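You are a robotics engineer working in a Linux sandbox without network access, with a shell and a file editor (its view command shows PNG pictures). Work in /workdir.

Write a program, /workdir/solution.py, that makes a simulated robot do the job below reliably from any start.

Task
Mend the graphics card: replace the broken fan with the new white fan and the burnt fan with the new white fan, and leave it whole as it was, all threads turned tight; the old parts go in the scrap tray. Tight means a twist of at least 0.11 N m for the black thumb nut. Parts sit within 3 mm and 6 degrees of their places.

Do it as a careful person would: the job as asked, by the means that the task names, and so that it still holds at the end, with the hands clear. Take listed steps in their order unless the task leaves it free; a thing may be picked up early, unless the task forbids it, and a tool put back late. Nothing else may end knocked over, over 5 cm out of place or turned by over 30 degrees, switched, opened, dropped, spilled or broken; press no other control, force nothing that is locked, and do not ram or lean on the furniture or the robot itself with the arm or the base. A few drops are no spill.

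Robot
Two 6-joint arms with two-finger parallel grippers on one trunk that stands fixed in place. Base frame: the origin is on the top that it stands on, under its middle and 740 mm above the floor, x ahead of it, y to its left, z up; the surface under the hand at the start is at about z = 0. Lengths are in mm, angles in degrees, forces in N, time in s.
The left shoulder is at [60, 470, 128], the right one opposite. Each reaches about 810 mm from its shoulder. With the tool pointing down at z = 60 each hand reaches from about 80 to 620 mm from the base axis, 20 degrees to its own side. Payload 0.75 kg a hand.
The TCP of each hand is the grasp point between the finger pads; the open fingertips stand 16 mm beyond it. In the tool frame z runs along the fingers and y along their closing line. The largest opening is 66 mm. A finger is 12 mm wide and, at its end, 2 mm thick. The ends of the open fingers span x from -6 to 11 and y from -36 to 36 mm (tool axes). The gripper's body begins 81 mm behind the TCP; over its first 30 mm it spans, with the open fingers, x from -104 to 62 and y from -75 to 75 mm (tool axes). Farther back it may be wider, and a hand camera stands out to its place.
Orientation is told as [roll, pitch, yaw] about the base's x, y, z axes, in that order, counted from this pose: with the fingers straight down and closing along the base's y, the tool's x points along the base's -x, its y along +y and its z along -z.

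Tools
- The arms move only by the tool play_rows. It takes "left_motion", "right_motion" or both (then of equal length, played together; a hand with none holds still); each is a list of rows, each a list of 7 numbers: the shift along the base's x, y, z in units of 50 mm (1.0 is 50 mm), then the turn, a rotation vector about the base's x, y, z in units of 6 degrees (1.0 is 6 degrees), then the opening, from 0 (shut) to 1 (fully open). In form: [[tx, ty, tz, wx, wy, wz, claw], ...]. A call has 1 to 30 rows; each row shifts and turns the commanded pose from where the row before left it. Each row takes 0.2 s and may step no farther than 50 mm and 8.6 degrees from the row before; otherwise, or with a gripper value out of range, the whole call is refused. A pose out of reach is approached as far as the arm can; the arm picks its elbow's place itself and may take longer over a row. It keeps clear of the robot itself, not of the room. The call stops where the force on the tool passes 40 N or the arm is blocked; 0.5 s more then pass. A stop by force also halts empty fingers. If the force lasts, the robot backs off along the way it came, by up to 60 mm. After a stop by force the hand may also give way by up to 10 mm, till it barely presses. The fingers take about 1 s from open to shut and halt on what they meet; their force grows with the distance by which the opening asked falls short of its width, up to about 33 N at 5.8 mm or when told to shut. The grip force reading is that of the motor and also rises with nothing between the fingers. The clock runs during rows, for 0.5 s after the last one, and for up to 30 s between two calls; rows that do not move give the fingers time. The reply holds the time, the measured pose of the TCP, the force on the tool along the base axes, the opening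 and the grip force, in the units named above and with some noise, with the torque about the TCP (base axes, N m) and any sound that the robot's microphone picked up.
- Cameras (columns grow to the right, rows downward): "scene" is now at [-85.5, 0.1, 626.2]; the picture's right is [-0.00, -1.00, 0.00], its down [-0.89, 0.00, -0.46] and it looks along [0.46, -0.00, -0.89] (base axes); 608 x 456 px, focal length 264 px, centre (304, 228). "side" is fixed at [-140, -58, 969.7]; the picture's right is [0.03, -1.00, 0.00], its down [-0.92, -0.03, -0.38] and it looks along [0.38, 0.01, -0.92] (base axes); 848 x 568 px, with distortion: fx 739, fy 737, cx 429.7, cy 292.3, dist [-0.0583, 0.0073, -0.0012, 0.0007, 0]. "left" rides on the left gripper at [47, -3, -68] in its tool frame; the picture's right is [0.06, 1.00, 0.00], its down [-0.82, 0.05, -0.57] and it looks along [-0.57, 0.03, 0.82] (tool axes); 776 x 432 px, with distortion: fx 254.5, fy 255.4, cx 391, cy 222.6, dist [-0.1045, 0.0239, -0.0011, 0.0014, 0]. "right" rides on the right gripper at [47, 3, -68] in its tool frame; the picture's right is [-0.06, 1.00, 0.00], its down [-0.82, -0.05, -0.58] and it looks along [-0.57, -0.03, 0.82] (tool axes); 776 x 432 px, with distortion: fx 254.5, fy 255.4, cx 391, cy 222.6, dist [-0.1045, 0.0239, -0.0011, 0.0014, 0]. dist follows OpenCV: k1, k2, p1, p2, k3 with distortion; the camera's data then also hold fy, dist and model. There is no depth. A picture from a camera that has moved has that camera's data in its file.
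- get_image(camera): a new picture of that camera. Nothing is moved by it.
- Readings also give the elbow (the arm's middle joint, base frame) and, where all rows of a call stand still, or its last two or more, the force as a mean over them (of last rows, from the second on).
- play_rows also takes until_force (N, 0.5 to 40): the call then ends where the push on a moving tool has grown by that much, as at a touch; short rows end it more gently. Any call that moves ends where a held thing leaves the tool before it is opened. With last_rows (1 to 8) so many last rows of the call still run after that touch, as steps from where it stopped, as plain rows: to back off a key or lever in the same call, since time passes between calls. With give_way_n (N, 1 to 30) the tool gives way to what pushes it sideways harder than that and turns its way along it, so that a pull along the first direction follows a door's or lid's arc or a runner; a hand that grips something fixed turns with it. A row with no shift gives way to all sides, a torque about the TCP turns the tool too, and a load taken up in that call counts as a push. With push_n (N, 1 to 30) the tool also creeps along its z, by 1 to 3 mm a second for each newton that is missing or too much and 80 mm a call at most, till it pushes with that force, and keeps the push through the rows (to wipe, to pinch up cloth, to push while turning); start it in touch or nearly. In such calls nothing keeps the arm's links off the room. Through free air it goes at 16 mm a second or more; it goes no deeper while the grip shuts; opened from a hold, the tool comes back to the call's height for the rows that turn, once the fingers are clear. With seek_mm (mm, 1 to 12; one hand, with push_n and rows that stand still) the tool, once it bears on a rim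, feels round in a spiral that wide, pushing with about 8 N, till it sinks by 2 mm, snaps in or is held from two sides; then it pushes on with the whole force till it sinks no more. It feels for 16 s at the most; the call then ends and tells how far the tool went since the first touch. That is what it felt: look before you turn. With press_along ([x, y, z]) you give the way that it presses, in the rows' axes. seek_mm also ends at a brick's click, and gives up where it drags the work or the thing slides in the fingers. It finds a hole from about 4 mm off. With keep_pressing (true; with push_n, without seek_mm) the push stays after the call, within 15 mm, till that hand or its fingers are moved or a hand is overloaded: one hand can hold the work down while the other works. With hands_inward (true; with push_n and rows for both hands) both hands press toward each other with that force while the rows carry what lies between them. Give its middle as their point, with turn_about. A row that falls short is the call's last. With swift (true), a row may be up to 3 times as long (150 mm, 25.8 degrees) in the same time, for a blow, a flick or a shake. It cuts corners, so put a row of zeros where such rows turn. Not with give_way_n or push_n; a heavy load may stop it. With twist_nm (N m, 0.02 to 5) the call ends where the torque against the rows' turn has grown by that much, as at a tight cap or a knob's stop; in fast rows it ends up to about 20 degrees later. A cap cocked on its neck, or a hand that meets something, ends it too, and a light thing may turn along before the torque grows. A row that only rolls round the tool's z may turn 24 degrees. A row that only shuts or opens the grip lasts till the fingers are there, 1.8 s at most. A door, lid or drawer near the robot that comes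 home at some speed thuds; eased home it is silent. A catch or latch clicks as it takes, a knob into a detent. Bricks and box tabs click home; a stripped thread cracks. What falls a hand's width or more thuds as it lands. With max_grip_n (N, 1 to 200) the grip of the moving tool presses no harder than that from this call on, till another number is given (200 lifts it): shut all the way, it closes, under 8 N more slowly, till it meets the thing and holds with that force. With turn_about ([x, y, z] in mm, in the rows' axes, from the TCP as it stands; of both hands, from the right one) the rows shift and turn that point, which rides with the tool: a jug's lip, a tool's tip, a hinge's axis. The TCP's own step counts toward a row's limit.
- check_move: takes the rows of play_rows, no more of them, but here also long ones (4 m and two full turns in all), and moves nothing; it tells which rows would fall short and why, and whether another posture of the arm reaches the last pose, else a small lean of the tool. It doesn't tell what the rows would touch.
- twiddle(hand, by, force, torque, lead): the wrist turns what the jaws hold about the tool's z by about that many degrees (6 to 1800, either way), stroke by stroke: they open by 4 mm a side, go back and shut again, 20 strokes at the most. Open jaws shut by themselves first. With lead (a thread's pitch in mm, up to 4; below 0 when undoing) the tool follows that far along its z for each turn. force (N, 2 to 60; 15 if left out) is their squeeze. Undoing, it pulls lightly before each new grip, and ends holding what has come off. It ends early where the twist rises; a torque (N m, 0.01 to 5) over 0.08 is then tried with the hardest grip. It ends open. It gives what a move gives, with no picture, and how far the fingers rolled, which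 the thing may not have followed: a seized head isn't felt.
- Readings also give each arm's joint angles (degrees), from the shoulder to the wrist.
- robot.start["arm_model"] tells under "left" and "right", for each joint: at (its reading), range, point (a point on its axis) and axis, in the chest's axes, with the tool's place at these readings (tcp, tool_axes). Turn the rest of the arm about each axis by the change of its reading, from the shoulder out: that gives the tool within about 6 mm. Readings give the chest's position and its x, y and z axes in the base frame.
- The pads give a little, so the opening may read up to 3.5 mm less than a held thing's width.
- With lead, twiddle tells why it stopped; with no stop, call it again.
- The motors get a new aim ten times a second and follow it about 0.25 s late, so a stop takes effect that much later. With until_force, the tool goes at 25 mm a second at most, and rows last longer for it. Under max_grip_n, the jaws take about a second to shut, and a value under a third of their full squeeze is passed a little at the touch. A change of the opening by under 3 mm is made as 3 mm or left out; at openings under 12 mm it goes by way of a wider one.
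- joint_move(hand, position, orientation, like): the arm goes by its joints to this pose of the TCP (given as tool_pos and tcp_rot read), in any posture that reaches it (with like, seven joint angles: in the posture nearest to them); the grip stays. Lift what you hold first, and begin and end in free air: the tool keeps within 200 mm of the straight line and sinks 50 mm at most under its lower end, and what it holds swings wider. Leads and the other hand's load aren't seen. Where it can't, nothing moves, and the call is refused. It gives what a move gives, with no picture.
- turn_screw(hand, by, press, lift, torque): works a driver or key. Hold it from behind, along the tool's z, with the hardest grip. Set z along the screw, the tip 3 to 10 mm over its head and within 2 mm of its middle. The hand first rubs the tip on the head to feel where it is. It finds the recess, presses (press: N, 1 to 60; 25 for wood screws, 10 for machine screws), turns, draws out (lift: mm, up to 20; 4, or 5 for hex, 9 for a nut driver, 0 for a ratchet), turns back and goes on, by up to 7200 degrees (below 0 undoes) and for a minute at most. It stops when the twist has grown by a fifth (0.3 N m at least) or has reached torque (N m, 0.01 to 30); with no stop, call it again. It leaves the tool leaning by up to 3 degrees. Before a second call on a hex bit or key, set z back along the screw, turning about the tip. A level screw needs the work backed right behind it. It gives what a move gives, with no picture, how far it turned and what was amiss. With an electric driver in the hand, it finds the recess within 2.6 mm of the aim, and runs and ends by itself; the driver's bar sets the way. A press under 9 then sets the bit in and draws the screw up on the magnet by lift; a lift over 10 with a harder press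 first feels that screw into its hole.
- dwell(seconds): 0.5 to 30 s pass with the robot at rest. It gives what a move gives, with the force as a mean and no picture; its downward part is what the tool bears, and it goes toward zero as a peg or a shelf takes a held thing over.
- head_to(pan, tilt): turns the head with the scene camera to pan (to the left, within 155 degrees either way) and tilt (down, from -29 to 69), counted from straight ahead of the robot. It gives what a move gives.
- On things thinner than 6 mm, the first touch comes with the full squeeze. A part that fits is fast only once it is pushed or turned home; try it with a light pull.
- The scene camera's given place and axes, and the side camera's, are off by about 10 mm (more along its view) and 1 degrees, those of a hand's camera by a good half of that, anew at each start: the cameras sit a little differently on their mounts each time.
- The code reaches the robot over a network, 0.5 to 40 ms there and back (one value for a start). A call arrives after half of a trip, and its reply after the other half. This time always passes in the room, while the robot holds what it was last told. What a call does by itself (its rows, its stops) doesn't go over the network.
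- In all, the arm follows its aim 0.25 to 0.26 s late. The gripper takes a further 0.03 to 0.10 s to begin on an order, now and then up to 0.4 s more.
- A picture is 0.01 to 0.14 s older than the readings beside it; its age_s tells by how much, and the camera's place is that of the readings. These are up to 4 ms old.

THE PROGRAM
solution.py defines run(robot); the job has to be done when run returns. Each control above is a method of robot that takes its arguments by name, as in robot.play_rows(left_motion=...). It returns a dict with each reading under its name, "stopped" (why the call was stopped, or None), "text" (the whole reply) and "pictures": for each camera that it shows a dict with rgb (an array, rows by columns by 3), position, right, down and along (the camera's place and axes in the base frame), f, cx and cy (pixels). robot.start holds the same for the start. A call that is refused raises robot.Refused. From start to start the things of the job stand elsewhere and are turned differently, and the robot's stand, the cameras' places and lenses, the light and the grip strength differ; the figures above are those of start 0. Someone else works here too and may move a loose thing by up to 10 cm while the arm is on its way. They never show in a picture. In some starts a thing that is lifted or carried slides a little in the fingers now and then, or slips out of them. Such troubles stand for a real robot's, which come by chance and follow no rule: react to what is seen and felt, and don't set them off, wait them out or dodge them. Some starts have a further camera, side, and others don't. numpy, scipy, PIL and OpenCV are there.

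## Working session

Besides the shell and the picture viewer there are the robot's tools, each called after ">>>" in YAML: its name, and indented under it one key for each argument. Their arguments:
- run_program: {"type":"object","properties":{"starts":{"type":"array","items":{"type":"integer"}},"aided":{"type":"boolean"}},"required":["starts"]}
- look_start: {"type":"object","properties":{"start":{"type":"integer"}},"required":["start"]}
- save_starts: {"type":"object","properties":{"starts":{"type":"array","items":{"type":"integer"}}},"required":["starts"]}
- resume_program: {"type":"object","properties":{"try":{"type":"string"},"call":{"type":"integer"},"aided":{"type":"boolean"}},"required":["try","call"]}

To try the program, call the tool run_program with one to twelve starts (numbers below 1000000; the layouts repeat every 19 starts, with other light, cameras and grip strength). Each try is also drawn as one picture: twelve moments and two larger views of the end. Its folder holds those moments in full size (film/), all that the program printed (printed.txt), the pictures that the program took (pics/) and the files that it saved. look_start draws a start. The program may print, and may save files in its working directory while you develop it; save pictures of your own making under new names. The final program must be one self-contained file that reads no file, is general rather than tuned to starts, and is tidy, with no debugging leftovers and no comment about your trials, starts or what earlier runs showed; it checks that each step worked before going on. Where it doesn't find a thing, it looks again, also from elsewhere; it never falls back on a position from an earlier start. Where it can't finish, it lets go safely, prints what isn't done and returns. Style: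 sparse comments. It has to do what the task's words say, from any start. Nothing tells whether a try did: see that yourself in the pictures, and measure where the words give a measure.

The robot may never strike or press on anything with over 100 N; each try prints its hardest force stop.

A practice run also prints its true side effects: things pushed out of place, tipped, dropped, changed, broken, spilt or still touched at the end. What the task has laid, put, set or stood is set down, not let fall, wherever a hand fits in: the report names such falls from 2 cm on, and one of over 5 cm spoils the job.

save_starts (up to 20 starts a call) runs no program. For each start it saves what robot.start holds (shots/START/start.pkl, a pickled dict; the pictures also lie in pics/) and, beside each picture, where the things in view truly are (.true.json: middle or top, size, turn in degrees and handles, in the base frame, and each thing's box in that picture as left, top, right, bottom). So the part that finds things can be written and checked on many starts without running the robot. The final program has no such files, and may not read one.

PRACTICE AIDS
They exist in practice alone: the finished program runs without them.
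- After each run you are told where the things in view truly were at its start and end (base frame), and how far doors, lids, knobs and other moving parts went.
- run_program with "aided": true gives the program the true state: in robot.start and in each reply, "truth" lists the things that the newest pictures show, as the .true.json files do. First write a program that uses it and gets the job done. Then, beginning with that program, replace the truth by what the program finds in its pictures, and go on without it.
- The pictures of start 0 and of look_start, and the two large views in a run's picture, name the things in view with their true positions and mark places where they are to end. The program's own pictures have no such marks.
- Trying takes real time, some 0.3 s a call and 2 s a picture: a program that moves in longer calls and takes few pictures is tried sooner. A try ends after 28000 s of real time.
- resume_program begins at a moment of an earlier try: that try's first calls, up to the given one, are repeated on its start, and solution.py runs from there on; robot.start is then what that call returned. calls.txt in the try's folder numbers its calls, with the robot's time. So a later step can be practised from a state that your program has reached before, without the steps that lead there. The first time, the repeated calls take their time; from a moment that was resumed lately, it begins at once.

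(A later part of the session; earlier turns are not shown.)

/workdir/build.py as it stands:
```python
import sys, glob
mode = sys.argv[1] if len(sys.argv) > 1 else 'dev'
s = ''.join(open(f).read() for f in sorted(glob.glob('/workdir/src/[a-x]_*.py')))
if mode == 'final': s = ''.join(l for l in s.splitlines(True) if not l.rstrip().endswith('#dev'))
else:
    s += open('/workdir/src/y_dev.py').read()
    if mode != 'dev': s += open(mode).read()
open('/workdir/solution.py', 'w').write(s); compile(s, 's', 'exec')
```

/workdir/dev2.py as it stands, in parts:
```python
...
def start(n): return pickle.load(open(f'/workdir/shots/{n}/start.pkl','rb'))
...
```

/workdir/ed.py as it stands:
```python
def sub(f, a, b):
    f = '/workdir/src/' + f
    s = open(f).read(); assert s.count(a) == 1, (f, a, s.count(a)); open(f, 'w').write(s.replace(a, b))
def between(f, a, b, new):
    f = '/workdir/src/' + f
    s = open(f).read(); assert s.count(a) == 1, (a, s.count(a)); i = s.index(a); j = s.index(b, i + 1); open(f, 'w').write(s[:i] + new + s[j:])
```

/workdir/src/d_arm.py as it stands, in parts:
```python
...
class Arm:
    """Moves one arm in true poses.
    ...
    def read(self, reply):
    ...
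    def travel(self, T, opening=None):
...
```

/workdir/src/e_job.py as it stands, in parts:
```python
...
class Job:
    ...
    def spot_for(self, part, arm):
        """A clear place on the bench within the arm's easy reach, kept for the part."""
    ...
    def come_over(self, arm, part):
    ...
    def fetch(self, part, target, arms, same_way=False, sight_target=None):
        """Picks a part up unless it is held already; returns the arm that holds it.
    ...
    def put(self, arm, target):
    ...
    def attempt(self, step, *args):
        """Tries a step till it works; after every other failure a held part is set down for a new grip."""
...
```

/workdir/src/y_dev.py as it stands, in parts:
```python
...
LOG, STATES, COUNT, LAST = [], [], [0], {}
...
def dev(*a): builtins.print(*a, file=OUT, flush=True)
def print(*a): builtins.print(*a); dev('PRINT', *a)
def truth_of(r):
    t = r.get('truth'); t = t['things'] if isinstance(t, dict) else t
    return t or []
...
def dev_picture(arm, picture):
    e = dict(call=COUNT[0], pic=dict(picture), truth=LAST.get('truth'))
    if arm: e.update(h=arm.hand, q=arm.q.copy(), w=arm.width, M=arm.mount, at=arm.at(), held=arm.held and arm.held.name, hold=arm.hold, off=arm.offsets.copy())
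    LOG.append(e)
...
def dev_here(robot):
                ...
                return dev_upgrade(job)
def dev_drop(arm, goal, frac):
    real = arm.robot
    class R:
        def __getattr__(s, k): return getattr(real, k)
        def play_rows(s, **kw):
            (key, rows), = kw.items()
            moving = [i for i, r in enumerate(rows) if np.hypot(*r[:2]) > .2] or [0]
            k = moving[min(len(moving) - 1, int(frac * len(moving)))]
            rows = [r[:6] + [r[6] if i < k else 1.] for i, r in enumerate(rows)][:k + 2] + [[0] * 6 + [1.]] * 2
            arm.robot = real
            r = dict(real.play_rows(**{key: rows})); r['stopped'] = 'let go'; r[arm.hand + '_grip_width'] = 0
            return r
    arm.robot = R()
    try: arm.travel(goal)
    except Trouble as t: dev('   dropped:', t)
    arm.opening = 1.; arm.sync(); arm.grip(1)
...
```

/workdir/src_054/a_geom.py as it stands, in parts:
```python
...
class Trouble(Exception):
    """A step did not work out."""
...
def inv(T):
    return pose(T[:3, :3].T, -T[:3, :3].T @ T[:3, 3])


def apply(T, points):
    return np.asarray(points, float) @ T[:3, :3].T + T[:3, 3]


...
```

>>> run_program:
  starts: [39,40,41,42,43,44,46,47,49,51,52,53]
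  aided: true

```text
start 39: the program ran to its end; ended at 816 s after 651 calls; force stops 0; side effects: none; picture: runs/057_start39/film.png
truly, at the start (base frame, mm): clamped graphics card middle [255.0, 57.0, 36.0], turned -89.0 degrees; white fan middle [224.0, 405.0, 10.0], turned -110.0 degrees; white fan middle [255.0, 57.0, 54.0], turned -89.0 degrees; white fan middle [195.0, 326.0, 10.0], turned -110.0 degrees; red shroud middle [255.0, 57.0, 59.0], turned -89.0 degrees; black thumb nut middle [254.0, 156.0, 72.0], turned -89.0 degrees; black thumb nut middle [256.0, -42.0, 72.0], turned -89.0 degrees; broken fan middle [255.0, 115.0, 54.0], turned -89.0 degrees; burnt fan middle [256.0, -1.0, 54.0], turned -89.0 degrees; vga scrap top [244.0, -255.0, 4.0], turned -79.0 degrees; graphics card leaflet middle [488.0, 120.0, 133.0], turned -76.0 degrees; scrap tray middle [244.0, -255.0, 14.0], turned -79.0 degrees; spares tray middle [209.0, 365.0, 6.0], turned -110.0 degrees
truly, at the end (base frame, mm): clamped graphics card middle [255.0, 57.0, 36.0], turned -90.0 degrees; white fan middle [255.0, 114.0, 54.0], turned -90.0 degrees; white fan middle [255.0, 57.0, 54.0], turned -90.0 degrees; white fan middle [256.0, -2.0, 54.0], turned -90.0 degrees; red shroud middle [256.0, 57.0, 59.0], turned -90.0 degrees; black thumb nut middle [255.0, 156.0, 72.0], turned -51.0 degrees; black thumb nut middle [256.0, -42.0, 72.0], turned -2.0 degrees; broken fan middle [237.0, -218.0, 10.0], turned -79.0 degrees; burnt fan middle [252.0, -293.0, 10.0], turned -79.0 degrees; vga scrap top [244.0, -254.0, 4.0], turned -79.0 degrees; yellow cloth middle [293.0, -587.0, 18.0], its own corners [[178.0, -602.0, 2.0], [280.0, -582.0, 1.0],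 [345.0, -509.0, 6.0], [255.0, -639.0, 2.0]], 22% lying open; spares tray middle [209.0, 365.0, 6.0], turned -110.0 degrees; scrap tray middle [244.0, -254.0, 14.0], turned -79.0 degrees; orange staff t-shirt middle [327.0, 697.0, 48.0], its own corners (two of the hem, then the upper outer ends) [[336.0, 603.0, 8.0], [308.0, 707.0, 6.0], [457.0, 617.0, 16.0], [268.0, 628.0, 5.0]], the middle of its top edge [360.0, 808.0, 8.0], 12% lying open; wash basket middle [350.0, 705.0, 35.0], turned -90.0 degrees; graphics card leaflet middle [488.0, 120.0, 133.0], turned -76.0 degrees
The graphics card is mended.

start 40: the program ran to its end; ended at 813 s after 665 calls; force stops 0; side effects: none; picture: runs/057_start40/film.png
truly, at the start (base frame, mm): clamped graphics card middle [220.0, 34.0, 36.0], turned -108.0 degrees; white fan middle [249.0, 402.0, 10.0], turned -119.0 degrees; white fan middle [220.0, 34.0, 54.0], turned -108.0 degrees; white fan middle [209.0, 328.0, 10.0], turned -119.0 degrees; red shroud middle [220.0, 34.0, 59.0], turned -108.0 degrees; black thumb nut middle [250.0, 128.0, 72.0], turned -108.0 degrees; black thumb nut middle [189.0, -61.0, 72.0], turned -108.0 degrees; broken fan middle [237.0, 89.0, 54.0], turned -108.0 degrees; burnt fan middle [202.0, -22.0, 54.0], turned -108.0 degrees; vga scrap top [249.0, -243.0, 4.0], turned -74.0 degrees; graphics card leaflet middle [476.0, 109.0, 133.0], turned -82.0 degrees; scrap tray middle [249.0, -243.0, 14.0], turned -74.0 degrees; spares tray middle [229.0, 365.0, 6.0], turned -119.0 degrees; yellow cloth middle [293.0, -587.0, 18.0], its own corners [[178.0, -602.0, 2.0], [280.0, -582.0, 1.0], [345.0, -509.0, 6.0], [255.0, -639.0, 2.0]], 22% lying open
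truly, at the end (base frame, mm): clamped graphics card middle [219.0, 34.0, 36.0], turned -108.0 degrees; white fan middle [237.0, 88.0, 54.0], turned -108.0 degrees; white fan middle [219.0, 34.0, 54.0], turned -108.0 degrees; white fan middle [202.0, -22.0, 54.0], turned -108.0 degrees; red shroud middle [220.0, 33.0, 59.0], turned -108.0 degrees; black thumb nut middle [250.0, 128.0, 72.0], turned -55.0 degrees; black thumb nut middle [189.0, -61.0, 72.0], turned -36.0 degrees; broken fan middle [238.0, -208.0, 10.0], turned -74.0 degrees; burnt fan middle [262.0, -280.0, 10.0], turned -74.0 degrees; vga scrap top [249.0, -243.0, 4.0], turned -74.0 degrees; spares tray middle [229.0, 365.0, 6.0], turned -119.0 degrees; yellow cloth middle [293.0, -587.0, 18.0], its own corners [[178.0, -602.0, 2.0], [280.0, -582.0, 1.0], [345.0, -509.0, 6.0], [255.0, -639.0, 2.0]], 22% lying open; scrap tray middle [249.0, -243.0, 14.0], turned -74.0 degrees; orange staff t-shirt middle [327.0, 697.0, 48.0], its own corners (two of the hem, then the upper outer ends) [[336.0, 603.0, 8.0], [308.0, 707.0, 6.0], [457.0, 617.0, 16.0], [268.0, 628.0, 5.0]], the middle of its top edge [360.0, 808.0, 8.0], 12% lying open; wash basket middle [350.0, 705.0, 35.0], turned -90.0 degrees; graphics card leaflet middle [476.0, 109.0, 133.0], turned -82.0 degrees
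put_on_nut: the thumb nut is not to be seen
The graphics card is mended.

start 41: the program ran to its end; ended at 906 s after 729 calls; force stops 0; side effects: none; picture: runs/057_start41/film.png
truly, at the start (base frame, mm): clamped graphics card middle [221.0, 21.0, 36.0], turned -110.0 degrees; white fan middle [224.0, 326.0, 10.0], turned -98.0 degrees; white fan middle [221.0, 21.0, 54.0], turned -110.0 degrees; white fan middle [211.0, 243.0, 10.0], turned -98.0 degrees; red shroud middle [221.0, 21.0, 59.0], turned -110.0 degrees; black thumb nut middle [255.0, 115.0, 72.0], turned -110.0 degrees; black thumb nut middle [188.0, -72.0, 72.0], turned -110.0 degrees; broken fan middle [241.0, 76.0, 54.0], turned -110.0 degrees; burnt fan middle [202.0, -33.0, 54.0], turned -110.0 degrees; vga scrap top [251.0, -284.0, 4.0], turned -80.0 degrees; scrap tray middle [251.0, -284.0, 14.0], turned -80.0 degrees; graphics card leaflet middle [461.0, 130.0, 133.0], turned -86.0 degrees; spares tray middle [218.0, 285.0, 6.0], turned -98.0 degrees; yellow cloth middle [293.0, -587.0, 18.0], its own corners [[178.0, -602.0, 2.0], [280.0, -582.0, 1.0], [345.0, -509.0, 6.0], [255.0, -639.0, 2.0]], 22% lying open
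truly, at the end (base frame, mm): clamped graphics card middle [221.0, 21.0, 36.0], turned -110.0 degrees; white fan middle [241.0, 76.0, 54.0], turned -110.0 degrees; white fan middle [221.0, 21.0, 54.0], turned -110.0 degrees; white fan middle [202.0, -34.0, 54.0], turned -110.0 degrees; red shroud middle [221.0, 21.0, 59.0], turned -110.0 degrees; black thumb nut middle [254.0, 115.0, 72.0], turned -95.0 degrees; black thumb nut middle [188.0, -72.0, 72.0], turned -32.0 degrees; broken fan middle [245.0, -248.0, 10.0], turned -79.0 degrees; burnt fan middle [258.0, -321.0, 10.0], turned -79.0 degrees; vga scrap top [251.0, -284.0, 4.0], turned -80.0 degrees; yellow cloth middle [293.0, -587.0, 18.0], its own corners [[178.0, -602.0, 2.0], [280.0, -582.0, 1.0], [345.0, -509.0, 6.0], [255.0, -639.0, 2.0]], 22% lying open; scrap tray middle [251.0, -284.0, 14.0], turned -80.0 degrees; spares tray middle [218.0, 284.0, 6.0], turned -98.0 degrees; orange staff t-shirt middle [327.0, 697.0, 48.0], its own corners (two of the hem, then the upper outer ends) [[336.0, 603.0, 8.0], [308.0, 707.0, 6.0], [457.0, 617.0, 16.0], [268.0, 628.0, 5.0]], the middle of its top edge [360.0, 808.0, 8.0], 12% lying open; wash basket middle [350.0, 705.0, 35.0], turned -90.0 degrees; graphics card leaflet middle [461.0, 130.0, 133.0], turned -86.0 degrees
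The graphics card is mended.

start 42: the program ran to its end; ended at 949 s after 762 calls; force stops 0; side effects: none; picture: runs/057_start42/film.png
truly, at the start (base frame, mm): clamped graphics card middle [138.0, -31.0, 36.0], turned -90.0 degrees; white fan middle [212.0, 361.0, 10.0], turned -95.0 degrees; white fan middle [138.0, -31.0, 54.0], turned -90.0 degrees; white fan middle [205.0, 277.0, 10.0], turned -95.0 degrees; red shroud middle [138.0, -31.0, 59.0], turned -90.0 degrees; black thumb nut middle [137.0, 68.0, 72.0], turned -90.0 degrees; black thumb nut middle [138.0, -130.0, 72.0], turned -90.0 degrees; broken fan middle [137.0, 27.0, 54.0], turned -90.0 degrees; burnt fan middle [138.0, -89.0, 54.0], turned -90.0 degrees; vga scrap top [207.0, -299.0, 4.0], turned -108.0 degrees; graphics card leaflet middle [400.0, 112.0, 133.0], turned -85.0 degrees; scrap tray middle [207.0, -299.0, 14.0], turned -108.0 degrees; yellow cloth middle [293.0, -637.0, 18.0], its own corners [[178.0, -652.0, 2.0], [280.0, -632.0, 1.0], [345.0, -559.0, 6.0], [255.0, -689.0, 2.0]], 22% lying open; spares tray middle [209.0, 319.0, 6.0], turned -95.0 degrees
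truly, at the end (base frame, mm): clamped graphics card middle [137.0, -31.0, 36.0], turned -90.0 degrees; white fan middle [137.0, 27.0, 54.0], turned -89.0 degrees; white fan middle [137.0, -31.0, 54.0], turned -90.0 degrees; white fan middle [138.0, -89.0, 54.0], turned -90.0 degrees; red shroud middle [137.0, -30.0, 59.0], turned -90.0 degrees; black thumb nut middle [137.0, 68.0, 72.0], turned -31.0 degrees; black thumb nut middle [138.0, -130.0, 72.0], turned 2.0 degrees; broken fan middle [221.0, -261.0, 10.0], turned -108.0 degrees; burnt fan middle [195.0, -336.0, 10.0], turned -108.0 degrees; vga scrap top [207.0, -298.0, 4.0], turned -108.0 degrees; orange staff t-shirt middle [327.0, 647.0, 48.0], its own corners (two of the hem, then the upper outer ends) [[336.0, 553.0, 8.0], [308.0, 657.0, 6.0], [457.0, 567.0, 16.0], [268.0, 578.0, 5.0]], the middle of its top edge [360.0, 758.0, 8.0], 12% lying open; spares tray middle [209.0, 319.0, 6.0], turned -95.0 degrees; scrap tray middle [207.0, -298.0, 14.0], turned -108.0 degrees; yellow cloth middle [293.0, -637.0, 18.0], its own corners [[178.0, -652.0, 2.0], [280.0, -632.0, 1.0], [345.0, -559.0, 6.0], [255.0, -689.0, 2.0]], 22% lying open; wash basket middle [350.0, 655.0, 35.0], turned -90.0 degrees; graphics card leaflet middle [400.0, 112.0, 133.0], turned -85.0 degrees
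fit_fan: the new fan does not lie in its seat
put_on_shroud: the shroud slipped out of the fingers
The graphics card is mended.

start 43: the program ran to its end; ended at 811 s after 656 calls; force stops 0; side effects: none; picture: runs/057_start43/film.png
truly, at the start (base frame, mm): clamped graphics card middle [158.0, -24.0, 36.0], turned -96.0 degrees; white fan middle [194.0, 311.0, 10.0], turned -96.0 degrees; white fan middle [158.0, -24.0, 54.0], turned -96.0 degrees; white fan middle [203.0, 227.0, 10.0], turned 165.0 degrees; red shroud middle [158.0, -24.0, 59.0], turned -96.0 degrees; black thumb nut middle [168.0, 75.0, 72.0], turned -96.0 degrees; black thumb nut middle [148.0, -122.0, 72.0], turned -96.0 degrees; broken fan middle [164.0, 34.0, 54.0], turned -96.0 degrees; burnt fan middle [152.0, -82.0, 54.0], turned -96.0 degrees; vga scrap top [192.0, -297.0, 4.0], turned -113.0 degrees; orange staff t-shirt middle [327.0, 647.0, 48.0], its own corners (two of the hem, then the upper outer ends) [[336.0, 553.0, 8.0], [308.0, 657.0, 6.0], [457.0, 567.0, 16.0], [268.0, 578.0, 5.0]], the middle of its top edge [360.0, 758.0, 8.0], 12% lying open; scrap tray middle [192.0, -297.0, 14.0], turned -113.0 degrees; wash basket middle [350.0, 655.0, 35.0], turned -90.0 degrees; yellow cloth middle [293.0, -637.0, 18.0], its own corners [[178.0, -652.0, 2.0], [280.0, -632.0, 1.0], [345.0, -559.0, 6.0], [255.0, -689.0, 2.0]], 22% lying open; spares tray middle [190.0, 269.0, 6.0], turned -96.0 degrees; graphics card leaflet middle [427.0, 120.0, 133.0], turned -108.0 degrees
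truly, at the end (base frame, mm): clamped graphics card middle [158.0, -24.0, 36.0], turned -96.0 degrees; white fan middle [164.0, 33.0, 54.0], turned -96.0 degrees; white fan middle [158.0, -24.0, 54.0], turned -96.0 degrees; white fan middle [152.0, -82.0, 54.0], turned -96.0 degrees; red shroud middle [158.0, -23.0, 59.0], turned -96.0 degrees; black thumb nut middle [168.0, 74.0, 72.0], turned -36.0 degrees; black thumb nut middle [148.0, -123.0, 72.0], turned -5.0 degrees; broken fan middle [206.0, -261.0, 10.0], turned -113.0 degrees; burnt fan middle [172.0, -335.0, 10.0], turned -114.0 degrees; vga scrap top [192.0, -297.0, 4.0], turned -113.0 degrees; orange staff t-shirt middle [327.0, 647.0, 48.0], its own corners (two of the hem, then the upper outer ends) [[336.0, 553.0, 8.0], [308.0, 657.0, 6.0], [457.0, 567.0, 16.0], [268.0, 578.0, 5.0]], the middle of its top edge [360.0, 758.0, 8.0], 12% lying open; scrap tray middle [192.0, -297.0, 14.0], turned -113.0 degrees; yellow cloth middle [293.0, -637.0, 18.0], its own corners [[178.0, -652.0, 2.0], [280.0, -632.0, 1.0], [345.0, -559.0, 6.0], [255.0, -689.0, 2.0]], 22% lying open; wash basket middle [350.0, 655.0, 35.0], turned -90.0 degrees; spares tray middle [190.0, 270.0, 6.0], turned -96.0 degrees; graphics card leaflet middle [427.0, 120.0, 133.0], turned -108.0 degrees
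The graphics card is mended.

start 44: the program ran to its end; ended at 849 s after 676 calls; force stops 0; side effects: none; picture: runs/057_start44/film.png
truly, at the start (base frame, mm): clamped graphics card middle [222.0, -61.0, 36.0], turned -78.0 degrees; white fan middle [208.0, 263.0, 10.0], turned -97.0 degrees; white fan middle [222.0, -61.0, 54.0], turned -78.0 degrees; white fan middle [197.0, 179.0, 10.0], turned -97.0 degrees; red shroud middle [222.0, -61.0, 59.0], turned -78.0 degrees; black thumb nut middle [202.0, 35.0, 72.0], turned -78.0 degrees; black thumb nut middle [242.0, -158.0, 72.0], turned -78.0 degrees; broken fan middle [210.0, -5.0, 54.0], turned -78.0 degrees; burnt fan middle [234.0, -118.0, 54.0], turned -78.0 degrees; vga scrap top [238.0, -354.0, 4.0], turned -69.0 degrees; orange staff t-shirt middle [327.0, 597.0, 48.0], its own corners (two of the hem, then the upper outer ends) [[336.0, 503.0, 8.0], [308.0, 607.0, 6.0], [457.0, 517.0, 16.0], [268.0, 528.0, 5.0]], the middle of its top edge [360.0, 708.0, 8.0], 12% lying open; wash basket middle [350.0, 605.0, 35.0], turned -90.0 degrees; scrap tray middle [238.0, -354.0, 14.0], turned -69.0 degrees; spares tray middle [203.0, 221.0, 6.0], turned -97.0 degrees; yellow cloth middle [293.0, -687.0, 18.0], its own corners [[178.0, -702.0, 2.0], [280.0, -682.0, 1.0], [345.0, -609.0, 6.0], [255.0, -739.0, 2.0]], 22% lying open
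truly, at the end (base frame, mm): clamped graphics card middle [222.0, -61.0, 36.0], turned -78.0 degrees; white fan middle [210.0, -5.0, 54.0], turned -79.0 degrees; white fan middle [222.0, -61.0, 54.0], turned -78.0 degrees; white fan middle [233.0, -118.0, 54.0], turned -78.0 degrees; red shroud middle [222.0, -61.0, 59.0], turned -78.0 degrees; black thumb nut middle [201.0, 36.0, 72.0], turned -18.0 degrees; black thumb nut middle [242.0, -158.0, 72.0], turned 40.0 degrees; broken fan middle [225.0, -318.0, 10.0], turned -70.0 degrees; burnt fan middle [252.0, -391.0, 10.0], turned -69.0 degrees; vga scrap top [238.0, -354.0, 4.0], turned -69.0 degrees; orange staff t-shirt middle [327.0, 597.0, 48.0], its own corners (two of the hem, then the upper outer ends) [[336.0, 503.0, 8.0], [308.0, 607.0, 6.0], [457.0, 517.0, 16.0], [268.0, 528.0, 5.0]], the middle of its top edge [360.0, 708.0, 8.0], 12% lying open; scrap tray middle [238.0, -354.0, 14.0], turned -69.0 degrees; wash basket middle [350.0, 605.0, 35.0], turned -90.0 degrees; yellow cloth middle [293.0, -687.0, 18.0], its own corners [[178.0, -702.0, 2.0], [280.0, -682.0, 1.0], [345.0, -609.0, 6.0], [255.0, -739.0, 2.0]], 22% lying open; spares tray middle [203.0, 221.0, 6.0], turned -97.0 degrees
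The graphics card is mended.

start 46: the program ran to its end; ended at 867 s after 713 calls; force stops 0; side effects: none; picture: runs/057_start46/film.png
truly, at the start (base frame, mm): clamped graphics card middle [223.0, 162.0, 36.0], turned -81.0 degrees; white fan middle [239.0, 488.0, 10.0], turned -27.0 degrees; white fan middle [223.0, 162.0, 54.0], turned -81.0 degrees; white fan middle [226.0, 404.0, 10.0], turned -90.0 degrees; red shroud middle [223.0, 162.0, 59.0], turned -81.0 degrees; black thumb nut middle [208.0, 260.0, 72.0], turned -81.0 degrees; black thumb nut middle [238.0, 64.0, 72.0], turned -81.0 degrees; broken fan middle [214.0, 219.0, 54.0], turned -81.0 degrees; burnt fan middle [232.0, 105.0, 54.0], turned -81.0 degrees; vga scrap top [249.0, -144.0, 4.0], turned -79.0 degrees; yellow cloth middle [293.0, -487.0, 18.0], its own corners [[178.0, -502.0, 2.0], [280.0, -482.0, 1.0], [345.0, -409.0, 6.0], [255.0, -539.0, 2.0]], 22% lying open; spares tray middle [226.0, 446.0, 6.0], turned -90.0 degrees; graphics card leaflet middle [488.0, 141.0, 133.0], turned -102.0 degrees; scrap tray middle [249.0, -144.0, 14.0], turned -79.0 degrees
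truly, at the end (base frame, mm): clamped graphics card middle [222.0, 162.0, 36.0], turned -82.0 degrees; white fan middle [214.0, 220.0, 54.0], turned -82.0 degrees; white fan middle [222.0, 162.0, 54.0], turned -82.0 degrees; white fan middle [230.0, 105.0, 54.0], turned -82.0 degrees; red shroud middle [222.0, 162.0, 59.0], turned -82.0 degrees; black thumb nut middle [208.0, 260.0, 72.0], turned -37.0 degrees; black thumb nut middle [236.0, 64.0, 72.0], turned -85.0 degrees; broken fan middle [244.0, -112.0, 10.0], turned -79.0 degrees; burnt fan middle [256.0, -179.0, 10.0], turned -79.0 degrees; vga scrap top [249.0, -143.0, 4.0], turned -79.0 degrees; yellow cloth middle [293.0, -487.0, 18.0], its own corners [[178.0, -502.0, 2.0], [280.0, -482.0, 1.0], [345.0, -409.0, 6.0], [255.0, -539.0, 2.0]], 22% lying open; spares tray middle [226.0, 446.0, 6.0], turned -91.0 degrees; graphics card leaflet middle [488.0, 141.0, 133.0], turned -102.0 degrees; scrap tray middle [249.0, -143.0, 14.0], turned -79.0 degrees; orange staff t-shirt middle [327.0, 797.0, 48.0], its own corners (two of the hem, then the upper outer ends) [[336.0, 703.0, 8.0], [308.0, 807.0, 6.0], [457.0, 717.0, 16.0], [268.0, 728.0, 5.0]], the middle of its top edge [360.0, 908.0, 8.0], 12% lying open; wash basket middle [350.0, 805.0, 35.0], turned -90.0 degrees
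The graphics card is mended.

start 47: the program ran to its end; ended at 833 s after 680 calls; force stops 0; side effects: none; picture: runs/057_start47/film.png
truly, at the start (base frame, mm): clamped graphics card middle [215.0, -56.0, 36.0], turned -83.0 degrees; white fan middle [182.0, 294.0, 10.0], turned -88.0 degrees; white fan middle [215.0, -56.0, 54.0], turned -83.0 degrees; white fan middle [184.0, 210.0, 10.0], turned -88.0 degrees; red shroud middle [215.0, -56.0, 59.0], turned -83.0 degrees; black thumb nut middle [203.0, 42.0, 72.0], turned -83.0 degrees; black thumb nut middle [226.0, -154.0, 72.0], turned -83.0 degrees; broken fan middle [208.0, 2.0, 54.0], turned -83.0 degrees; burnt fan middle [221.0, -113.0, 54.0], turned -83.0 degrees; vga scrap top [250.0, -376.0, 4.0], turned -62.0 degrees; graphics card leaflet middle [490.0, -44.0, 133.0], turned -89.0 degrees; spares tray middle [183.0, 252.0, 6.0], turned -88.0 degrees; scrap tray middle [250.0, -376.0, 14.0], turned -62.0 degrees
truly, at the end (base frame, mm): clamped graphics card middle [215.0, -56.0, 36.0], turned -83.0 degrees; white fan middle [208.0, 2.0, 54.0], turned -83.0 degrees; white fan middle [215.0, -56.0, 54.0], turned -83.0 degrees; white fan middle [222.0, -114.0, 54.0], turned -83.0 degrees; red shroud middle [214.0, -55.0, 59.0], turned -83.0 degrees; black thumb nut middle [203.0, 43.0, 72.0], turned -23.0 degrees; black thumb nut middle [226.0, -154.0, 72.0], turned 35.0 degrees; broken fan middle [235.0, -342.0, 10.0], turned -63.0 degrees; burnt fan middle [268.0, -412.0, 10.0], turned 118.0 degrees; vga scrap top [250.0, -376.0, 4.0], turned -62.0 degrees; orange staff t-shirt middle [327.0, 597.0, 48.0], its own corners (two of the hem, then the upper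 outer ends) [[336.0, 503.0, 8.0], [308.0, 607.0, 6.0], [457.0, 517.0, 16.0], [268.0, 528.0, 5.0]], the middle of its top edge [360.0, 708.0, 8.0], 12% lying open; scrap tray middle [250.0, -376.0, 14.0], turned -62.0 degrees; wash basket middle [350.0, 605.0, 35.0], turned -90.0 degrees; spares tray middle [183.0, 252.0, 6.0], turned -88.0 degrees; yellow cloth middle [293.0, -687.0, 18.0], its own corners [[178.0, -702.0, 2.0], [280.0, -682.0, 1.0], [345.0, -609.0, 6.0], [255.0, -739.0, 2.0]], 22% lying open
The graphics card is mended.

start 49: the program ran to its end; ended at 858 s after 707 calls; force stops 0; side effects: none; picture: runs/057_start49/film.png
truly, at the start (base frame, mm): clamped graphics card middle [248.0, 30.0, 36.0], turned -101.0 degrees; white fan middle [214.0, 385.0, 10.0], turned -64.0 degrees; white fan middle [248.0, 30.0, 54.0], turned -101.0 degrees; white fan middle [251.0, 310.0, 10.0], turned -64.0 degrees; red shroud middle [248.0, 30.0, 59.0], turned -101.0 degrees; black thumb nut middle [266.0, 127.0, 72.0], turned -101.0 degrees; black thumb nut middle [230.0, -68.0, 72.0], turned -101.0 degrees; broken fan middle [259.0, 87.0, 54.0], turned -101.0 degrees; burnt fan middle [237.0, -27.0, 54.0], turned -101.0 degrees; vga scrap top [214.0, -249.0, 4.0], turned -60.0 degrees; graphics card leaflet middle [485.0, 36.0, 133.0], turned -81.0 degrees; scrap tray middle [214.0, -249.0, 14.0], turned -60.0 degrees; spares tray middle [233.0, 347.0, 6.0], turned -64.0 degrees
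truly, at the end (base frame, mm): clamped graphics card middle [248.0, 30.0, 36.0], turned -101.0 degrees; white fan middle [259.0, 86.0, 54.0], turned -101.0 degrees; white fan middle [248.0, 30.0, 54.0], turned -101.0 degrees; white fan middle [237.0, -28.0, 54.0], turned -101.0 degrees; red shroud middle [248.0, 29.0, 59.0], turned -101.0 degrees; black thumb nut middle [266.0, 127.0, 72.0], turned -84.0 degrees; black thumb nut middle [230.0, -68.0, 72.0], turned -1.0 degrees; broken fan middle [194.0, -216.0, 10.0], turned -60.0 degrees; burnt fan middle [231.0, -282.0, 10.0], turned -60.0 degrees; vga scrap top [214.0, -249.0, 4.0], turned -60.0 degrees; yellow cloth middle [293.0, -587.0, 18.0], its own corners [[178.0, -602.0, 2.0], [280.0, -582.0, 1.0], [345.0, -509.0, 6.0], [255.0, -639.0, 2.0]], 22% lying open; spares tray middle [232.0, 347.0, 6.0], turned -64.0 degrees; scrap tray middle [214.0, -249.0, 14.0], turned -60.0 degrees; orange staff t-shirt middle [327.0, 697.0, 48.0], its own corners (two of the hem, then the upper outer ends) [[336.0, 603.0, 8.0], [308.0, 707.0, 6.0], [457.0, 617.0, 16.0], [268.0, 628.0, 5.0]], the middle of its top edge [360.0, 808.0, 8.0], 12% lying open; wash basket middle [350.0, 705.0, 35.0], turned -90.0 degrees
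The graphics card is mended.

start 51: the program ran to its end; ended at 828 s after 669 calls; force stops 0; side effects: none; picture: runs/057_start51/film.png
truly, at the start (base frame, mm): clamped graphics card middle [191.0, 23.0, 36.0], turned -81.0 degrees; white fan middle [196.0, 369.0, 10.0], turned -82.0 degrees; white fan middle [191.0, 23.0, 54.0], turned -81.0 degrees; white fan middle [208.0, 286.0, 10.0], turned -82.0 degrees; red shroud middle [191.0, 23.0, 59.0], turned -81.0 degrees; black thumb nut middle [176.0, 121.0, 72.0], turned -81.0 degrees; black thumb nut middle [206.0, -75.0, 72.0], turned -81.0 degrees; broken fan middle [182.0, 80.0, 54.0], turned -81.0 degrees; burnt fan middle [200.0, -34.0, 54.0], turned -81.0 degrees; vga scrap top [207.0, -289.0, 4.0], turned -119.0 degrees; graphics card leaflet middle [437.0, 11.0, 133.0], turned -85.0 degrees; scrap tray middle [207.0, -289.0, 14.0], turned -119.0 degrees; spares tray middle [202.0, 328.0, 6.0], turned -82.0 degrees; yellow cloth middle [293.0, -587.0, 18.0], its own corners [[178.0, -602.0, 2.0], [280.0, -582.0, 1.0], [345.0, -509.0, 6.0], [255.0, -639.0, 2.0]], 22% lying open
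truly, at the end (base frame, mm): clamped graphics card middle [191.0, 23.0, 36.0], turned -81.0 degrees; white fan middle [183.0, 80.0, 54.0], turned -82.0 degrees; white fan middle [191.0, 23.0, 54.0], turned -81.0 degrees; white fan middle [200.0, -35.0, 54.0], turned -81.0 degrees; red shroud middle [191.0, 22.0, 59.0], turned -82.0 degrees; black thumb nut middle [176.0, 121.0, 72.0], turned -22.0 degrees; black thumb nut middle [206.0, -75.0, 72.0], turned 36.0 degrees; broken fan middle [228.0, -256.0, 10.0], turned -119.0 degrees; burnt fan middle [191.0, -324.0, 10.0], turned -119.0 degrees; vga scrap top [208.0, -289.0, 4.0], turned -119.0 degrees; yellow cloth middle [293.0, -587.0, 18.0], its own corners [[178.0, -602.0, 2.0], [280.0, -582.0, 1.0], [345.0, -509.0, 6.0], [255.0, -639.0, 2.0]], 22% lying open; spares tray middle [202.0, 328.0, 6.0], turned -82.0 degrees; scrap tray middle [208.0, -289.0, 14.0], turned -119.0 degrees; orange staff t-shirt middle [327.0, 697.0, 48.0], its own corners (two of the hem, then the upper outer ends) [[336.0, 603.0, 8.0], [308.0, 707.0, 6.0], [457.0, 617.0, 16.0], [268.0, 628.0, 5.0]], the middle of its top edge [360.0, 808.0, 8.0], 12% lying open; wash basket middle [350.0, 705.0, 35.0], turned -90.0 degrees
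The graphics card is mended.

start 52: the program ran to its end; ended at 805 s after 647 calls; force stops 0; side effects: none; picture: runs/057_start52/film.png
truly, at the start (base frame, mm): clamped graphics card middle [170.0, -12.0, 36.0], turned -78.0 degrees; white fan middle [234.0, 300.0, 10.0], turned -83.0 degrees; white fan middle [170.0, -12.0, 54.0], turned -78.0 degrees; white fan middle [244.0, 217.0, 10.0], turned -83.0 degrees; red shroud middle [170.0, -12.0, 59.0], turned -78.0 degrees; black thumb nut middle [149.0, 85.0, 72.0], turned -78.0 degrees; black thumb nut middle [191.0, -109.0, 72.0], turned -78.0 degrees; broken fan middle [157.0, 44.0, 54.0], turned -78.0 degrees; burnt fan middle [182.0, -69.0, 54.0], turned -78.0 degrees; vga scrap top [220.0, -303.0, 4.0], turned -83.0 degrees; graphics card leaflet middle [432.0, 4.0, 133.0], turned -96.0 degrees; spares tray middle [239.0, 259.0, 6.0], turned -83.0 degrees; scrap tray middle [220.0, -303.0, 14.0], turned -83.0 degrees; yellow cloth middle [293.0, -637.0, 18.0], its own corners [[178.0, -652.0, 2.0], [280.0, -632.0, 1.0], [345.0, -559.0, 6.0], [255.0, -689.0, 2.0]], 22% lying open
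truly, at the end (base frame, mm): clamped graphics card middle [170.0, -12.0, 36.0], turned -78.0 degrees; white fan middle [157.0, 44.0, 54.0], turned -78.0 degrees; white fan middle [170.0, -12.0, 54.0], turned -78.0 degrees; white fan middle [182.0, -69.0, 54.0], turned -78.0 degrees; red shroud middle [169.0, -11.0, 59.0], turned -77.0 degrees; black thumb nut middle [148.0, 85.0, 72.0], turned -9.0 degrees; black thumb nut middle [191.0, -109.0, 72.0], turned 31.0 degrees; broken fan middle [215.0, -264.0, 10.0], turned -83.0 degrees; burnt fan middle [222.0, -340.0, 10.0], turned -83.0 degrees; vga scrap top [220.0, -303.0, 4.0], turned -83.0 degrees; scrap tray middle [220.0, -303.0, 14.0], turned -83.0 degrees; orange staff t-shirt middle [327.0, 647.0, 48.0], its own corners (two of the hem, then the upper outer ends) [[336.0, 553.0, 8.0], [308.0, 657.0, 6.0], [457.0, 567.0, 16.0], [268.0, 578.0, 5.0]], the middle of its top edge [360.0, 758.0, 8.0], 12% lying open; yellow cloth middle [293.0, -637.0, 18.0], its own corners [[178.0, -652.0, 2.0], [280.0, -632.0, 1.0], [345.0, -559.0, 6.0], [255.0, -689.0, 2.0]], 22% lying open; spares tray middle [239.0, 259.0, 6.0], turned -83.0 degrees; wash basket middle [350.0, 655.0, 35.0], turned -90.0 degrees
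The graphics card is mended.

start 53: the program ran to its end; ended at 771 s after 617 calls; force stops 0; side effects: none; picture: runs/057_start53/film.png
truly, at the start (base frame, mm): clamped graphics card middle [224.0, 25.0, 36.0], turned -73.0 degrees; white fan middle [184.0, 337.0, 10.0], turned -85.0 degrees; white fan middle [224.0, 25.0, 54.0], turned -73.0 degrees; white fan middle [191.0, 253.0, 10.0], turned -85.0 degrees; red shroud middle [224.0, 25.0, 59.0], turned -73.0 degrees; black thumb nut middle [195.0, 119.0, 72.0], turned -73.0 degrees; black thumb nut middle [253.0, -70.0, 72.0], turned -73.0 degrees; broken fan middle [207.0, 80.0, 54.0], turned -73.0 degrees; burnt fan middle [241.0, -31.0, 54.0], turned -73.0 degrees; vga scrap top [196.0, -262.0, 4.0], turned -104.0 degrees; graphics card leaflet middle [469.0, 9.0, 133.0], turned -84.0 degrees; scrap tray middle [196.0, -262.0, 14.0], turned -104.0 degrees; spares tray middle [188.0, 295.0, 6.0], turned -85.0 degrees
truly, at the end (base frame, mm): clamped graphics card middle [224.0, 25.0, 36.0], turned -73.0 degrees; white fan middle [207.0, 80.0, 54.0], turned -73.0 degrees; white fan middle [224.0, 25.0, 54.0], turned -73.0 degrees; white fan middle [241.0, -31.0, 54.0], turned -73.0 degrees; red shroud middle [224.0, 24.0, 59.0], turned -73.0 degrees; black thumb nut middle [195.0, 119.0, 72.0], turned -14.0 degrees; black thumb nut middle [253.0, -70.0, 72.0], turned 47.0 degrees; broken fan middle [205.0, -228.0, 10.0], turned -105.0 degrees; burnt fan middle [188.0, -300.0, 10.0], turned -104.0 degrees; vga scrap top [196.0, -262.0, 4.0], turned -104.0 degrees; yellow cloth middle [293.0, -587.0, 18.0], its own corners [[178.0, -602.0, 2.0], [280.0, -582.0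, 1.0], [345.0, -509.0, 6.0], [255.0, -639.0, 2.0]], 22% lying open; spares tray middle [188.0, 295.0, 6.0], turned -85.0 degrees; scrap tray middle [196.0, -262.0, 14.0], turned -104.0 degrees; orange staff t-shirt middle [327.0, 697.0, 48.0], its own corners (two of the hem, then the upper outer ends) [[336.0, 603.0, 8.0], [308.0, 707.0, 6.0], [457.0, 617.0, 16.0], [268.0, 628.0, 5.0]], the middle of its top edge [360.0, 808.0, 8.0], 12% lying open; wash basket middle [350.0, 705.0, 35.0], turned -90.0 degrees
The graphics card is mended.
```

```bash
cd /workdir; cat > tw.py <<'E'
import sys,glob,re
for d in sorted(glob.glob('/workdir/runs/%s'%sys.argv[1])):
    out=[];cur=[]
    L=open(d+'/dev.txt').read().split('\n')
    for l in L:
        if l.strip().startswith('twist'): cur.append(l.split()[1:])
        if l.startswith('STEP') and cur: out.append(cur); cur=[]
    pulls=[l.split()[1:] for l in L if l.strip().startswith('pulled') and float(l.split()[1])>1]
    print(d.split('/')[-1],' | '.join('%s fr%s: %s'%(c[-1][0],c[-1][2],' '.join(x[1][1:] for x in c[-4:])) for c in out),pulls, sum('FORCE' in l for l in L))
E
python3 tw.py '05[57]*'; grep -B8 -m1 "PRINT fit_fan" runs/057_start42/dev.txt | sed 's/  */ /g' | cut -c1-190;  grep -B8 -A12 -m1 "PRINT put_on_shroud" runs/057_start42/dev.txt | sed 's/  */ /g' | cut -c1-190; grep -B4 -A6 -m1 "PRINT put_on_nut" runs/057_start40/dev.txt | sed 's/  */ /g' | cut -c1-190
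```

```text
055_start26 2214 fr0.1: .14 .22 | 2192 fr0.09: .14 .12 .21 .24 [] 1
055_start27  [] 17
055_start29 2208 fr0.09: .15 .17 .26 | 2174 fr0.09: .16 .28 [] 2
055_start31 2188 fr0.1: .08 .13 .21 | 2176 fr0.09: .11 .11 .16 .24 [] 2
055_start35 2168 fr0.09: .11 .14 .24 | 2128 fr0.09: .14 .16 .21 [] 2
055_start36 2188 fr0.1: .16 .16 .25 | 2124 fr0.08: .2 .22 [] 1
055_start37 2184 fr0.11: .21 .25 | 2134 fr0.09: .2 .23 [] 1
055_start38 2178 fr0.1: .07 .09 .2 .24 | 2150 fr0.09: .19 .15 .15 .13 [] 1
057_start39 2212 fr0.08: .15 .11 .24 .21 | 2162 fr0.1: .12 .13 .17 .28 [['4.93', '3.49'], ['5.52', '5.51']] 1
057_start40 2208 fr0.1: .2 .18 .26 | 2192 fr0.08: .16 .08 .27 .27 [['5.74', '5.64'], ['5.62', '5.68']] 0
057_start41 2216 fr0.09: .12 .21 .19 .24 | 2182 fr0.11: .14 .12 .17 .23 [['5.3', '5.42'], ['8.39', '8.35']] 2
057_start42 2176 fr0.09: .16 .18 .2 .23 | 2164 fr0.1: .07 .21 .26 [['4.76', '4.61'], ['9.25', '9.48']] 0
057_start43 2176 fr0.08: .09 .15 .13 .23 | 2168 fr0.09: .09 .23 .25 [['7.03', '6.79'], ['5.73', '5.33']] 1
057_start44 2162 fr0.1: .13 .12 .14 .25 | 2148 fr0.11: .09 .08 .21 .24 [['5.31', '5.23'], ['6.58', '6.73']] 0
057_start46 2192 fr0.11: .09 .1 .21 .21 | 2184 fr0.11: .07 .2 .23 [['7.67', '7.42'], ['1.98', '2.14'], ['5.51', '5.67']] 1
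057_start47 2164 fr0.07: .16 .23 | 2124 fr0.12: .08 .07 .18 .23 [['7.97', '8.09'], ['7.58', '7.18']] 1
057_start49 2194 fr0.1: .08 .17 .24 | 2166 fr0.08: .15 .18 .19 .22 [['4.53', '4.6'], ['6.19', '5.37']] 0
057_start51 2174 fr0.09: .2 .21 | 2156 fr0.1: .1 .12 .18 .24 [['7.03', '6.87'], ['5.93', '5.98']] 0
057_start52 2162 fr0.1: .1 .08 .15 .21 | 2134 fr0.08: .08 .15 .24 [['5.29', '5.42'], ['6.59', '6.65']] 0
057_start53 2158 fr0.09: .12 .21 .22 | 2114 fr0.07: .18 .21 [['8.46', '8.2'], ['9.91', '10.76']] 1
 over [-2.18 0.88 2.34 -1.3 3.16 -0.91]
 over [-2.41 0.85 2.26 -1.09 3.25 -0.86]
 inspect new fan [0] 34 0.85 [ 0.12 -0.01 -0.08 -0.2 1.98 0.01]
 over [-2.76 0.88 2.54 -0.89 5.23 -0.94]
 look #46 left graphics card [(0.98, [0.0, 0.0, 0.0, 0.0])] [(110, 0.98, 0.1)] off [ 0.2 0.1 -0.2 0.1 2.4 2.2] T [129.2 -31.1 -0. -89.4 0. ]
 NOT SEEN look #47 left new fan OVER [(0.76, [-4.0, 0.0, 0.0, 0.0]), (0.7, [-3.0, 2.0, 12.0, 0.0])] [(47, 0.44, 0.4), (47, 0.44, 0.3)]
 look #47 left new fan [(0.74, [-1.0, 0.0, 0.0, 0.0])] [(40, 1.0, 0.3)] off [ 0.2 0.1 -0.2 0.1 2.4 2.2] T [129. 30. 50.9 -90.5 6.1]
 fan miss True [-3.1 0.45 2.87 -0.18 6.14 -1.14]
PRINT fit_fan: the new fan does not lie in its seat
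 look #75 right graphics card [(0.98, [3.0, 10.0, -0.0, 0.0])] [(109, 0.97, 0.1)] off [ 0.2 0.2 0.1 -1.4 0.7 0.8] T [138.1 -34.8 -0. -89.8 0. ]
 look #76 right graphics card [(0.92, [-1.0, -0.0, 0.0, 0.0])] [(108, 0.93, 0.1)] off [ 0.2 0.2 0.1 -1.5 0.8 0.8] T [138. -34.7 -0. -89.8 0. ]
 look #77 right shroud [(0.93, [0.0, 0.0, 0.0, 0.0])] [(149, 1.0, 0.2)] off [ 0.2 0.2 0.2 -1.4 0.5 0.8] T [ 0.3 -205.8 0.3 -89.6 0.1]
 plan 1 right yaw 180 pitch 0 [-3. 0.]
 look #78 right shroud [(0.92, [0.0, 0.0, 0.0, 0.0])] [(147, 1.0, 0.1)] off [ 0.2 0.4 0.1 -1.2 0.4 0.8] T [ -0.4 -205.2 0.5 -89.7 0.1]
 settle 1 [-0.09 0.45 -0.55 -0.26 -0.05 -0.12]
 settle 0 [-0.28 0.42 -1. -0.27 -0.05 -0.1 ]
 TEXT 579.6 stopped in row 8 (right hand): the held thing left the tool; the commanded pose is now the measured one
PRINT put_on_shroud: the shroud slipped out of the fingers
STEP put_on_shroud t 583.8
 call 456
 look #79 right shroud OVER [(0.92, [0.0, 0.0, 0.0, 0.0]), (0.84, [6.0, 0.0, 12.0, 0.0])] [(154, 0.96, 0.2), (153, 0.95, 0.2)] off [ 0.2 0.3 0.1 -1.3 0.5 0.8] T [ -0.9 -204.5 2.7 -90.1 7.7]
 look #79 right shroud [(0.92, [0.0, 0.0, 0.0, 0.0]), (0.84, [6.0, 0.0, 12.0, 0.0])] [(152, 1.0, 0.2), (152, 1.0, 0.2)] off [ 0.2 0.3 0.1 -1.2 0.3 0.8] T [ -0.7 -204.4 0.1 -90.1 0. ]
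 plan 1 right yaw 180 pitch 0 [-3. 0.]
 plan 1 right yaw 180 pitch 0 [-3. 0.]
 plan 1 right yaw 180 pitch 0 [-3. 0.]
 plan 1 right yaw 180 pitch 0 [-3. 0.]
 look #80 right shroud [(0.92, [2.0, 0.0, -0.0, 0.0])] [(148, 1.0, 0.1)] off [ 0.2 0.5 -0.1 -1.2 0.4 0.8] T [ -0.9 -204.3 0.3 -90.1 0.1]
 settle 3 [-0.06 -0.39 -1.48 0.02 -0.21 -0.45]
 settle 1 [-0.04 -0.36 0.02 0.21 -0.21 -0.13]
 inspect shroud [0] 131 1.0 [ 0.03 0. -0.04 0.1 -0.07 0.03]
 plan 0 left yaw 0 pitch 0 [0. 0.]
 look #67 left thumb nut [(1.14, [1.0, 3.0, 0.0, 0.0])] [(36, 1.0, 0.3), (36, 1.0, 0.3)] off [ 0.1 0.2 0.3 -1.1 2.1 -0.3] T [176.9 238.1 1.1 -64.4 0. ]
 plan 0 left yaw 0 pitch 0 [0. 0.]
 NOT SEEN look #68 left thumb nut [] []
PRINT put_on_nut: the thumb nut is not to be seen
STEP put_on_nut thumb nut t 502.2
 call 392
 plan 3 left yaw 30 pitch 0 [0. 0.]
 NOT SEEN look #69 left thumb nut [] []
 candidates thumb nut [(0.74, [216.0, 114.0]), (0.72, [103.0, 264.0]), (0.56, [278.0, 169.0]), (0.49, [248.0, 177.0]), (0.36, [226.0, 153.0])]
 candidates thumb nut [(1.13, [103.0, 260.0]), (0.8, [241.0, 152.0]), (0.6, [233.0, 122.0]), (0.35, [274.0, 157.0]), (0.26, [220.0, 267.0])]
```

```bash
cd /workdir; cat > e1.py <<'E'
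exec(open('/workdir/ed.py').read())
sub('y_dev.py', "def dev_drop(arm, goal, frac):", "def dev_drop(arm, goal, frac, how=None):")
sub('y_dev.py', "    try: arm.travel(goal)\n", "    try: (how or arm.travel)(goal)\n")
E
python3 e1.py; cat > exp_q.py <<'E'

def main(robot):
    rng = np.random.default_rng(int(abs(robot.start['left_tool_pos'][0]) * 10)); real = Arm.move; state = dict(armed=False)
    def move(arm, *goals, **kw):
        import sys
        if state['armed'] and sys._getframe(1).f_code.co_name == 'bring_low':
            state['armed'] = False; part = arm.held; f = rng.uniform(.2, 1)
            dev_drop(arm, goals[0], f, lambda T: real(arm, T))
            r = robot.get_image(camera='scene'); dev_picture(None, r['pictures']['scene'])
            dev('DROP #%d' % (len(LOG) - 1), part.name, round(f, 2), part.T[:2, 3].round(), [(t['name'], apply(inv(job.tray.T), t['centre']).round().tolist(), round(t['tilt'])) for t in truth_of(r) if t['name'] in ('broken fan', 'burnt fan')])
            raise Trouble('test drop')
        return real(arm, *goals, **kw)
    Arm.move = move
    job = dev_here(robot)
    def out(kind):
        fan = job.old[kind]; arm = job.arms[1]; fan.fallen = True; job.come_over(arm, fan); T = job.spot_for(fan, arm); job.put(job.fetch(fan, T, [arm]), T)
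    def arm_it(): state['armed'] = True
    steps = [(arm_it,), (job.scrap_fan, 'broken'), (arm_it,), (job.scrap_fan, 'burnt')]
    for k in range(3): steps += [(out, 'burnt'), (arm_it,), (job.scrap_fan, 'burnt')]
    for s in steps:
        if not job.attempt(*s): builtins.print('GAVE UP', s[0].__name__); break
    job.attempt(job.leave)
def print(*a): dev('PRINT', *a)
E
python3 build.py exp_q.py; for s in 40 47 51; do grep -A1 -m1 "STEP scrap_fan" runs/057_start$s/dev.txt; done
```

```text
STEP scrap_fan broken t 291.1
   call 215
STEP scrap_fan broken t 321.9
   call 250
STEP scrap_fan broken t 307.6
   call 223
```

>>> resume_program:
  try: "057_start40"
  call: 215
  aided: true

```text
start 40: the program ran to its end; ended at 784 s after 355 calls; force stops 0; side effects: none; picture: runs/058_start40/film.png
truly, at the start (base frame, mm): clamped graphics card middle [220.0, 34.0, 36.0], turned -108.0 degrees; white fan middle [249.0, 402.0, 10.0], turned -119.0 degrees; white fan middle [220.0, 34.0, 54.0], turned -108.0 degrees; white fan middle [209.0, 328.0, 10.0], turned -119.0 degrees; red shroud middle [220.0, 34.0, 59.0], turned -108.0 degrees; black thumb nut middle [250.0, 128.0, 72.0], turned -108.0 degrees; black thumb nut middle [189.0, -61.0, 72.0], turned -108.0 degrees; broken fan middle [237.0, 89.0, 54.0], turned -108.0 degrees; burnt fan middle [202.0, -22.0, 54.0], turned -108.0 degrees; vga scrap top [249.0, -243.0, 4.0], turned -74.0 degrees; graphics card leaflet middle [476.0, 109.0, 133.0], turned -82.0 degrees; scrap tray middle [249.0, -243.0, 14.0], turned -74.0 degrees; spares tray middle [229.0, 365.0, 6.0], turned -119.0 degrees; yellow cloth middle [293.0, -587.0, 18.0], its own corners [[178.0, -602.0, 2.0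], [280.0, -582.0, 1.0], [345.0, -509.0, 6.0], [255.0, -639.0, 2.0]], 22% lying open
truly, at the end (base frame, mm): clamped graphics card middle [220.0, 34.0, 36.0], turned -108.0 degrees; white fan middle [249.0, 402.0, 10.0], turned -119.0 degrees; white fan middle [220.0, 34.0, 54.0], turned -108.0 degrees; white fan middle [209.0, 328.0, 10.0], turned -119.0 degrees; red shroud middle [97.0, 172.0, 5.0], turned -91.0 degrees; black thumb nut middle [183.0, 235.0, 9.0], turned -28.0 degrees; black thumb nut middle [126.0, -141.0, 9.0], turned -16.0 degrees; broken fan middle [252.0, -202.0, 10.0], turned -166.0 degrees; burnt fan middle [241.0, -208.0, 22.0], turned -73.0 degrees; vga scrap top [260.0, -242.0, 4.0], turned -76.0 degrees; spares tray middle [229.0, 365.0, 6.0], turned -119.0 degrees; yellow cloth middle [293.0, -587.0, 18.0], its own corners [[178.0, -602.0, 2.0], [280.0, -582.0, 1.0], [345.0, -509.0, 6.0], [255.0, -639.0, 2.0]], 22% lying open; scrap tray middle [260.0, -242.0, 14.0], turned -76.0 degrees; orange staff t-shirt middle [327.0, 697.0, 48.0], its own corners (two of the hem, then the upper outer ends) [[336.0, 603.0, 8.0], [308.0, 707.0, 6.0], [457.0, 617.0, 16.0], [268.0, 628.0, 5.0]], the middle of its top edge [360.0, 808.0, 8.0], 12% lying open; wash basket middle [350.0, 705.0, 35.0], turned -90.0 degrees; graphics card leaflet middle [476.0, 109.0, 133.0], turned -82.0 degrees
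```

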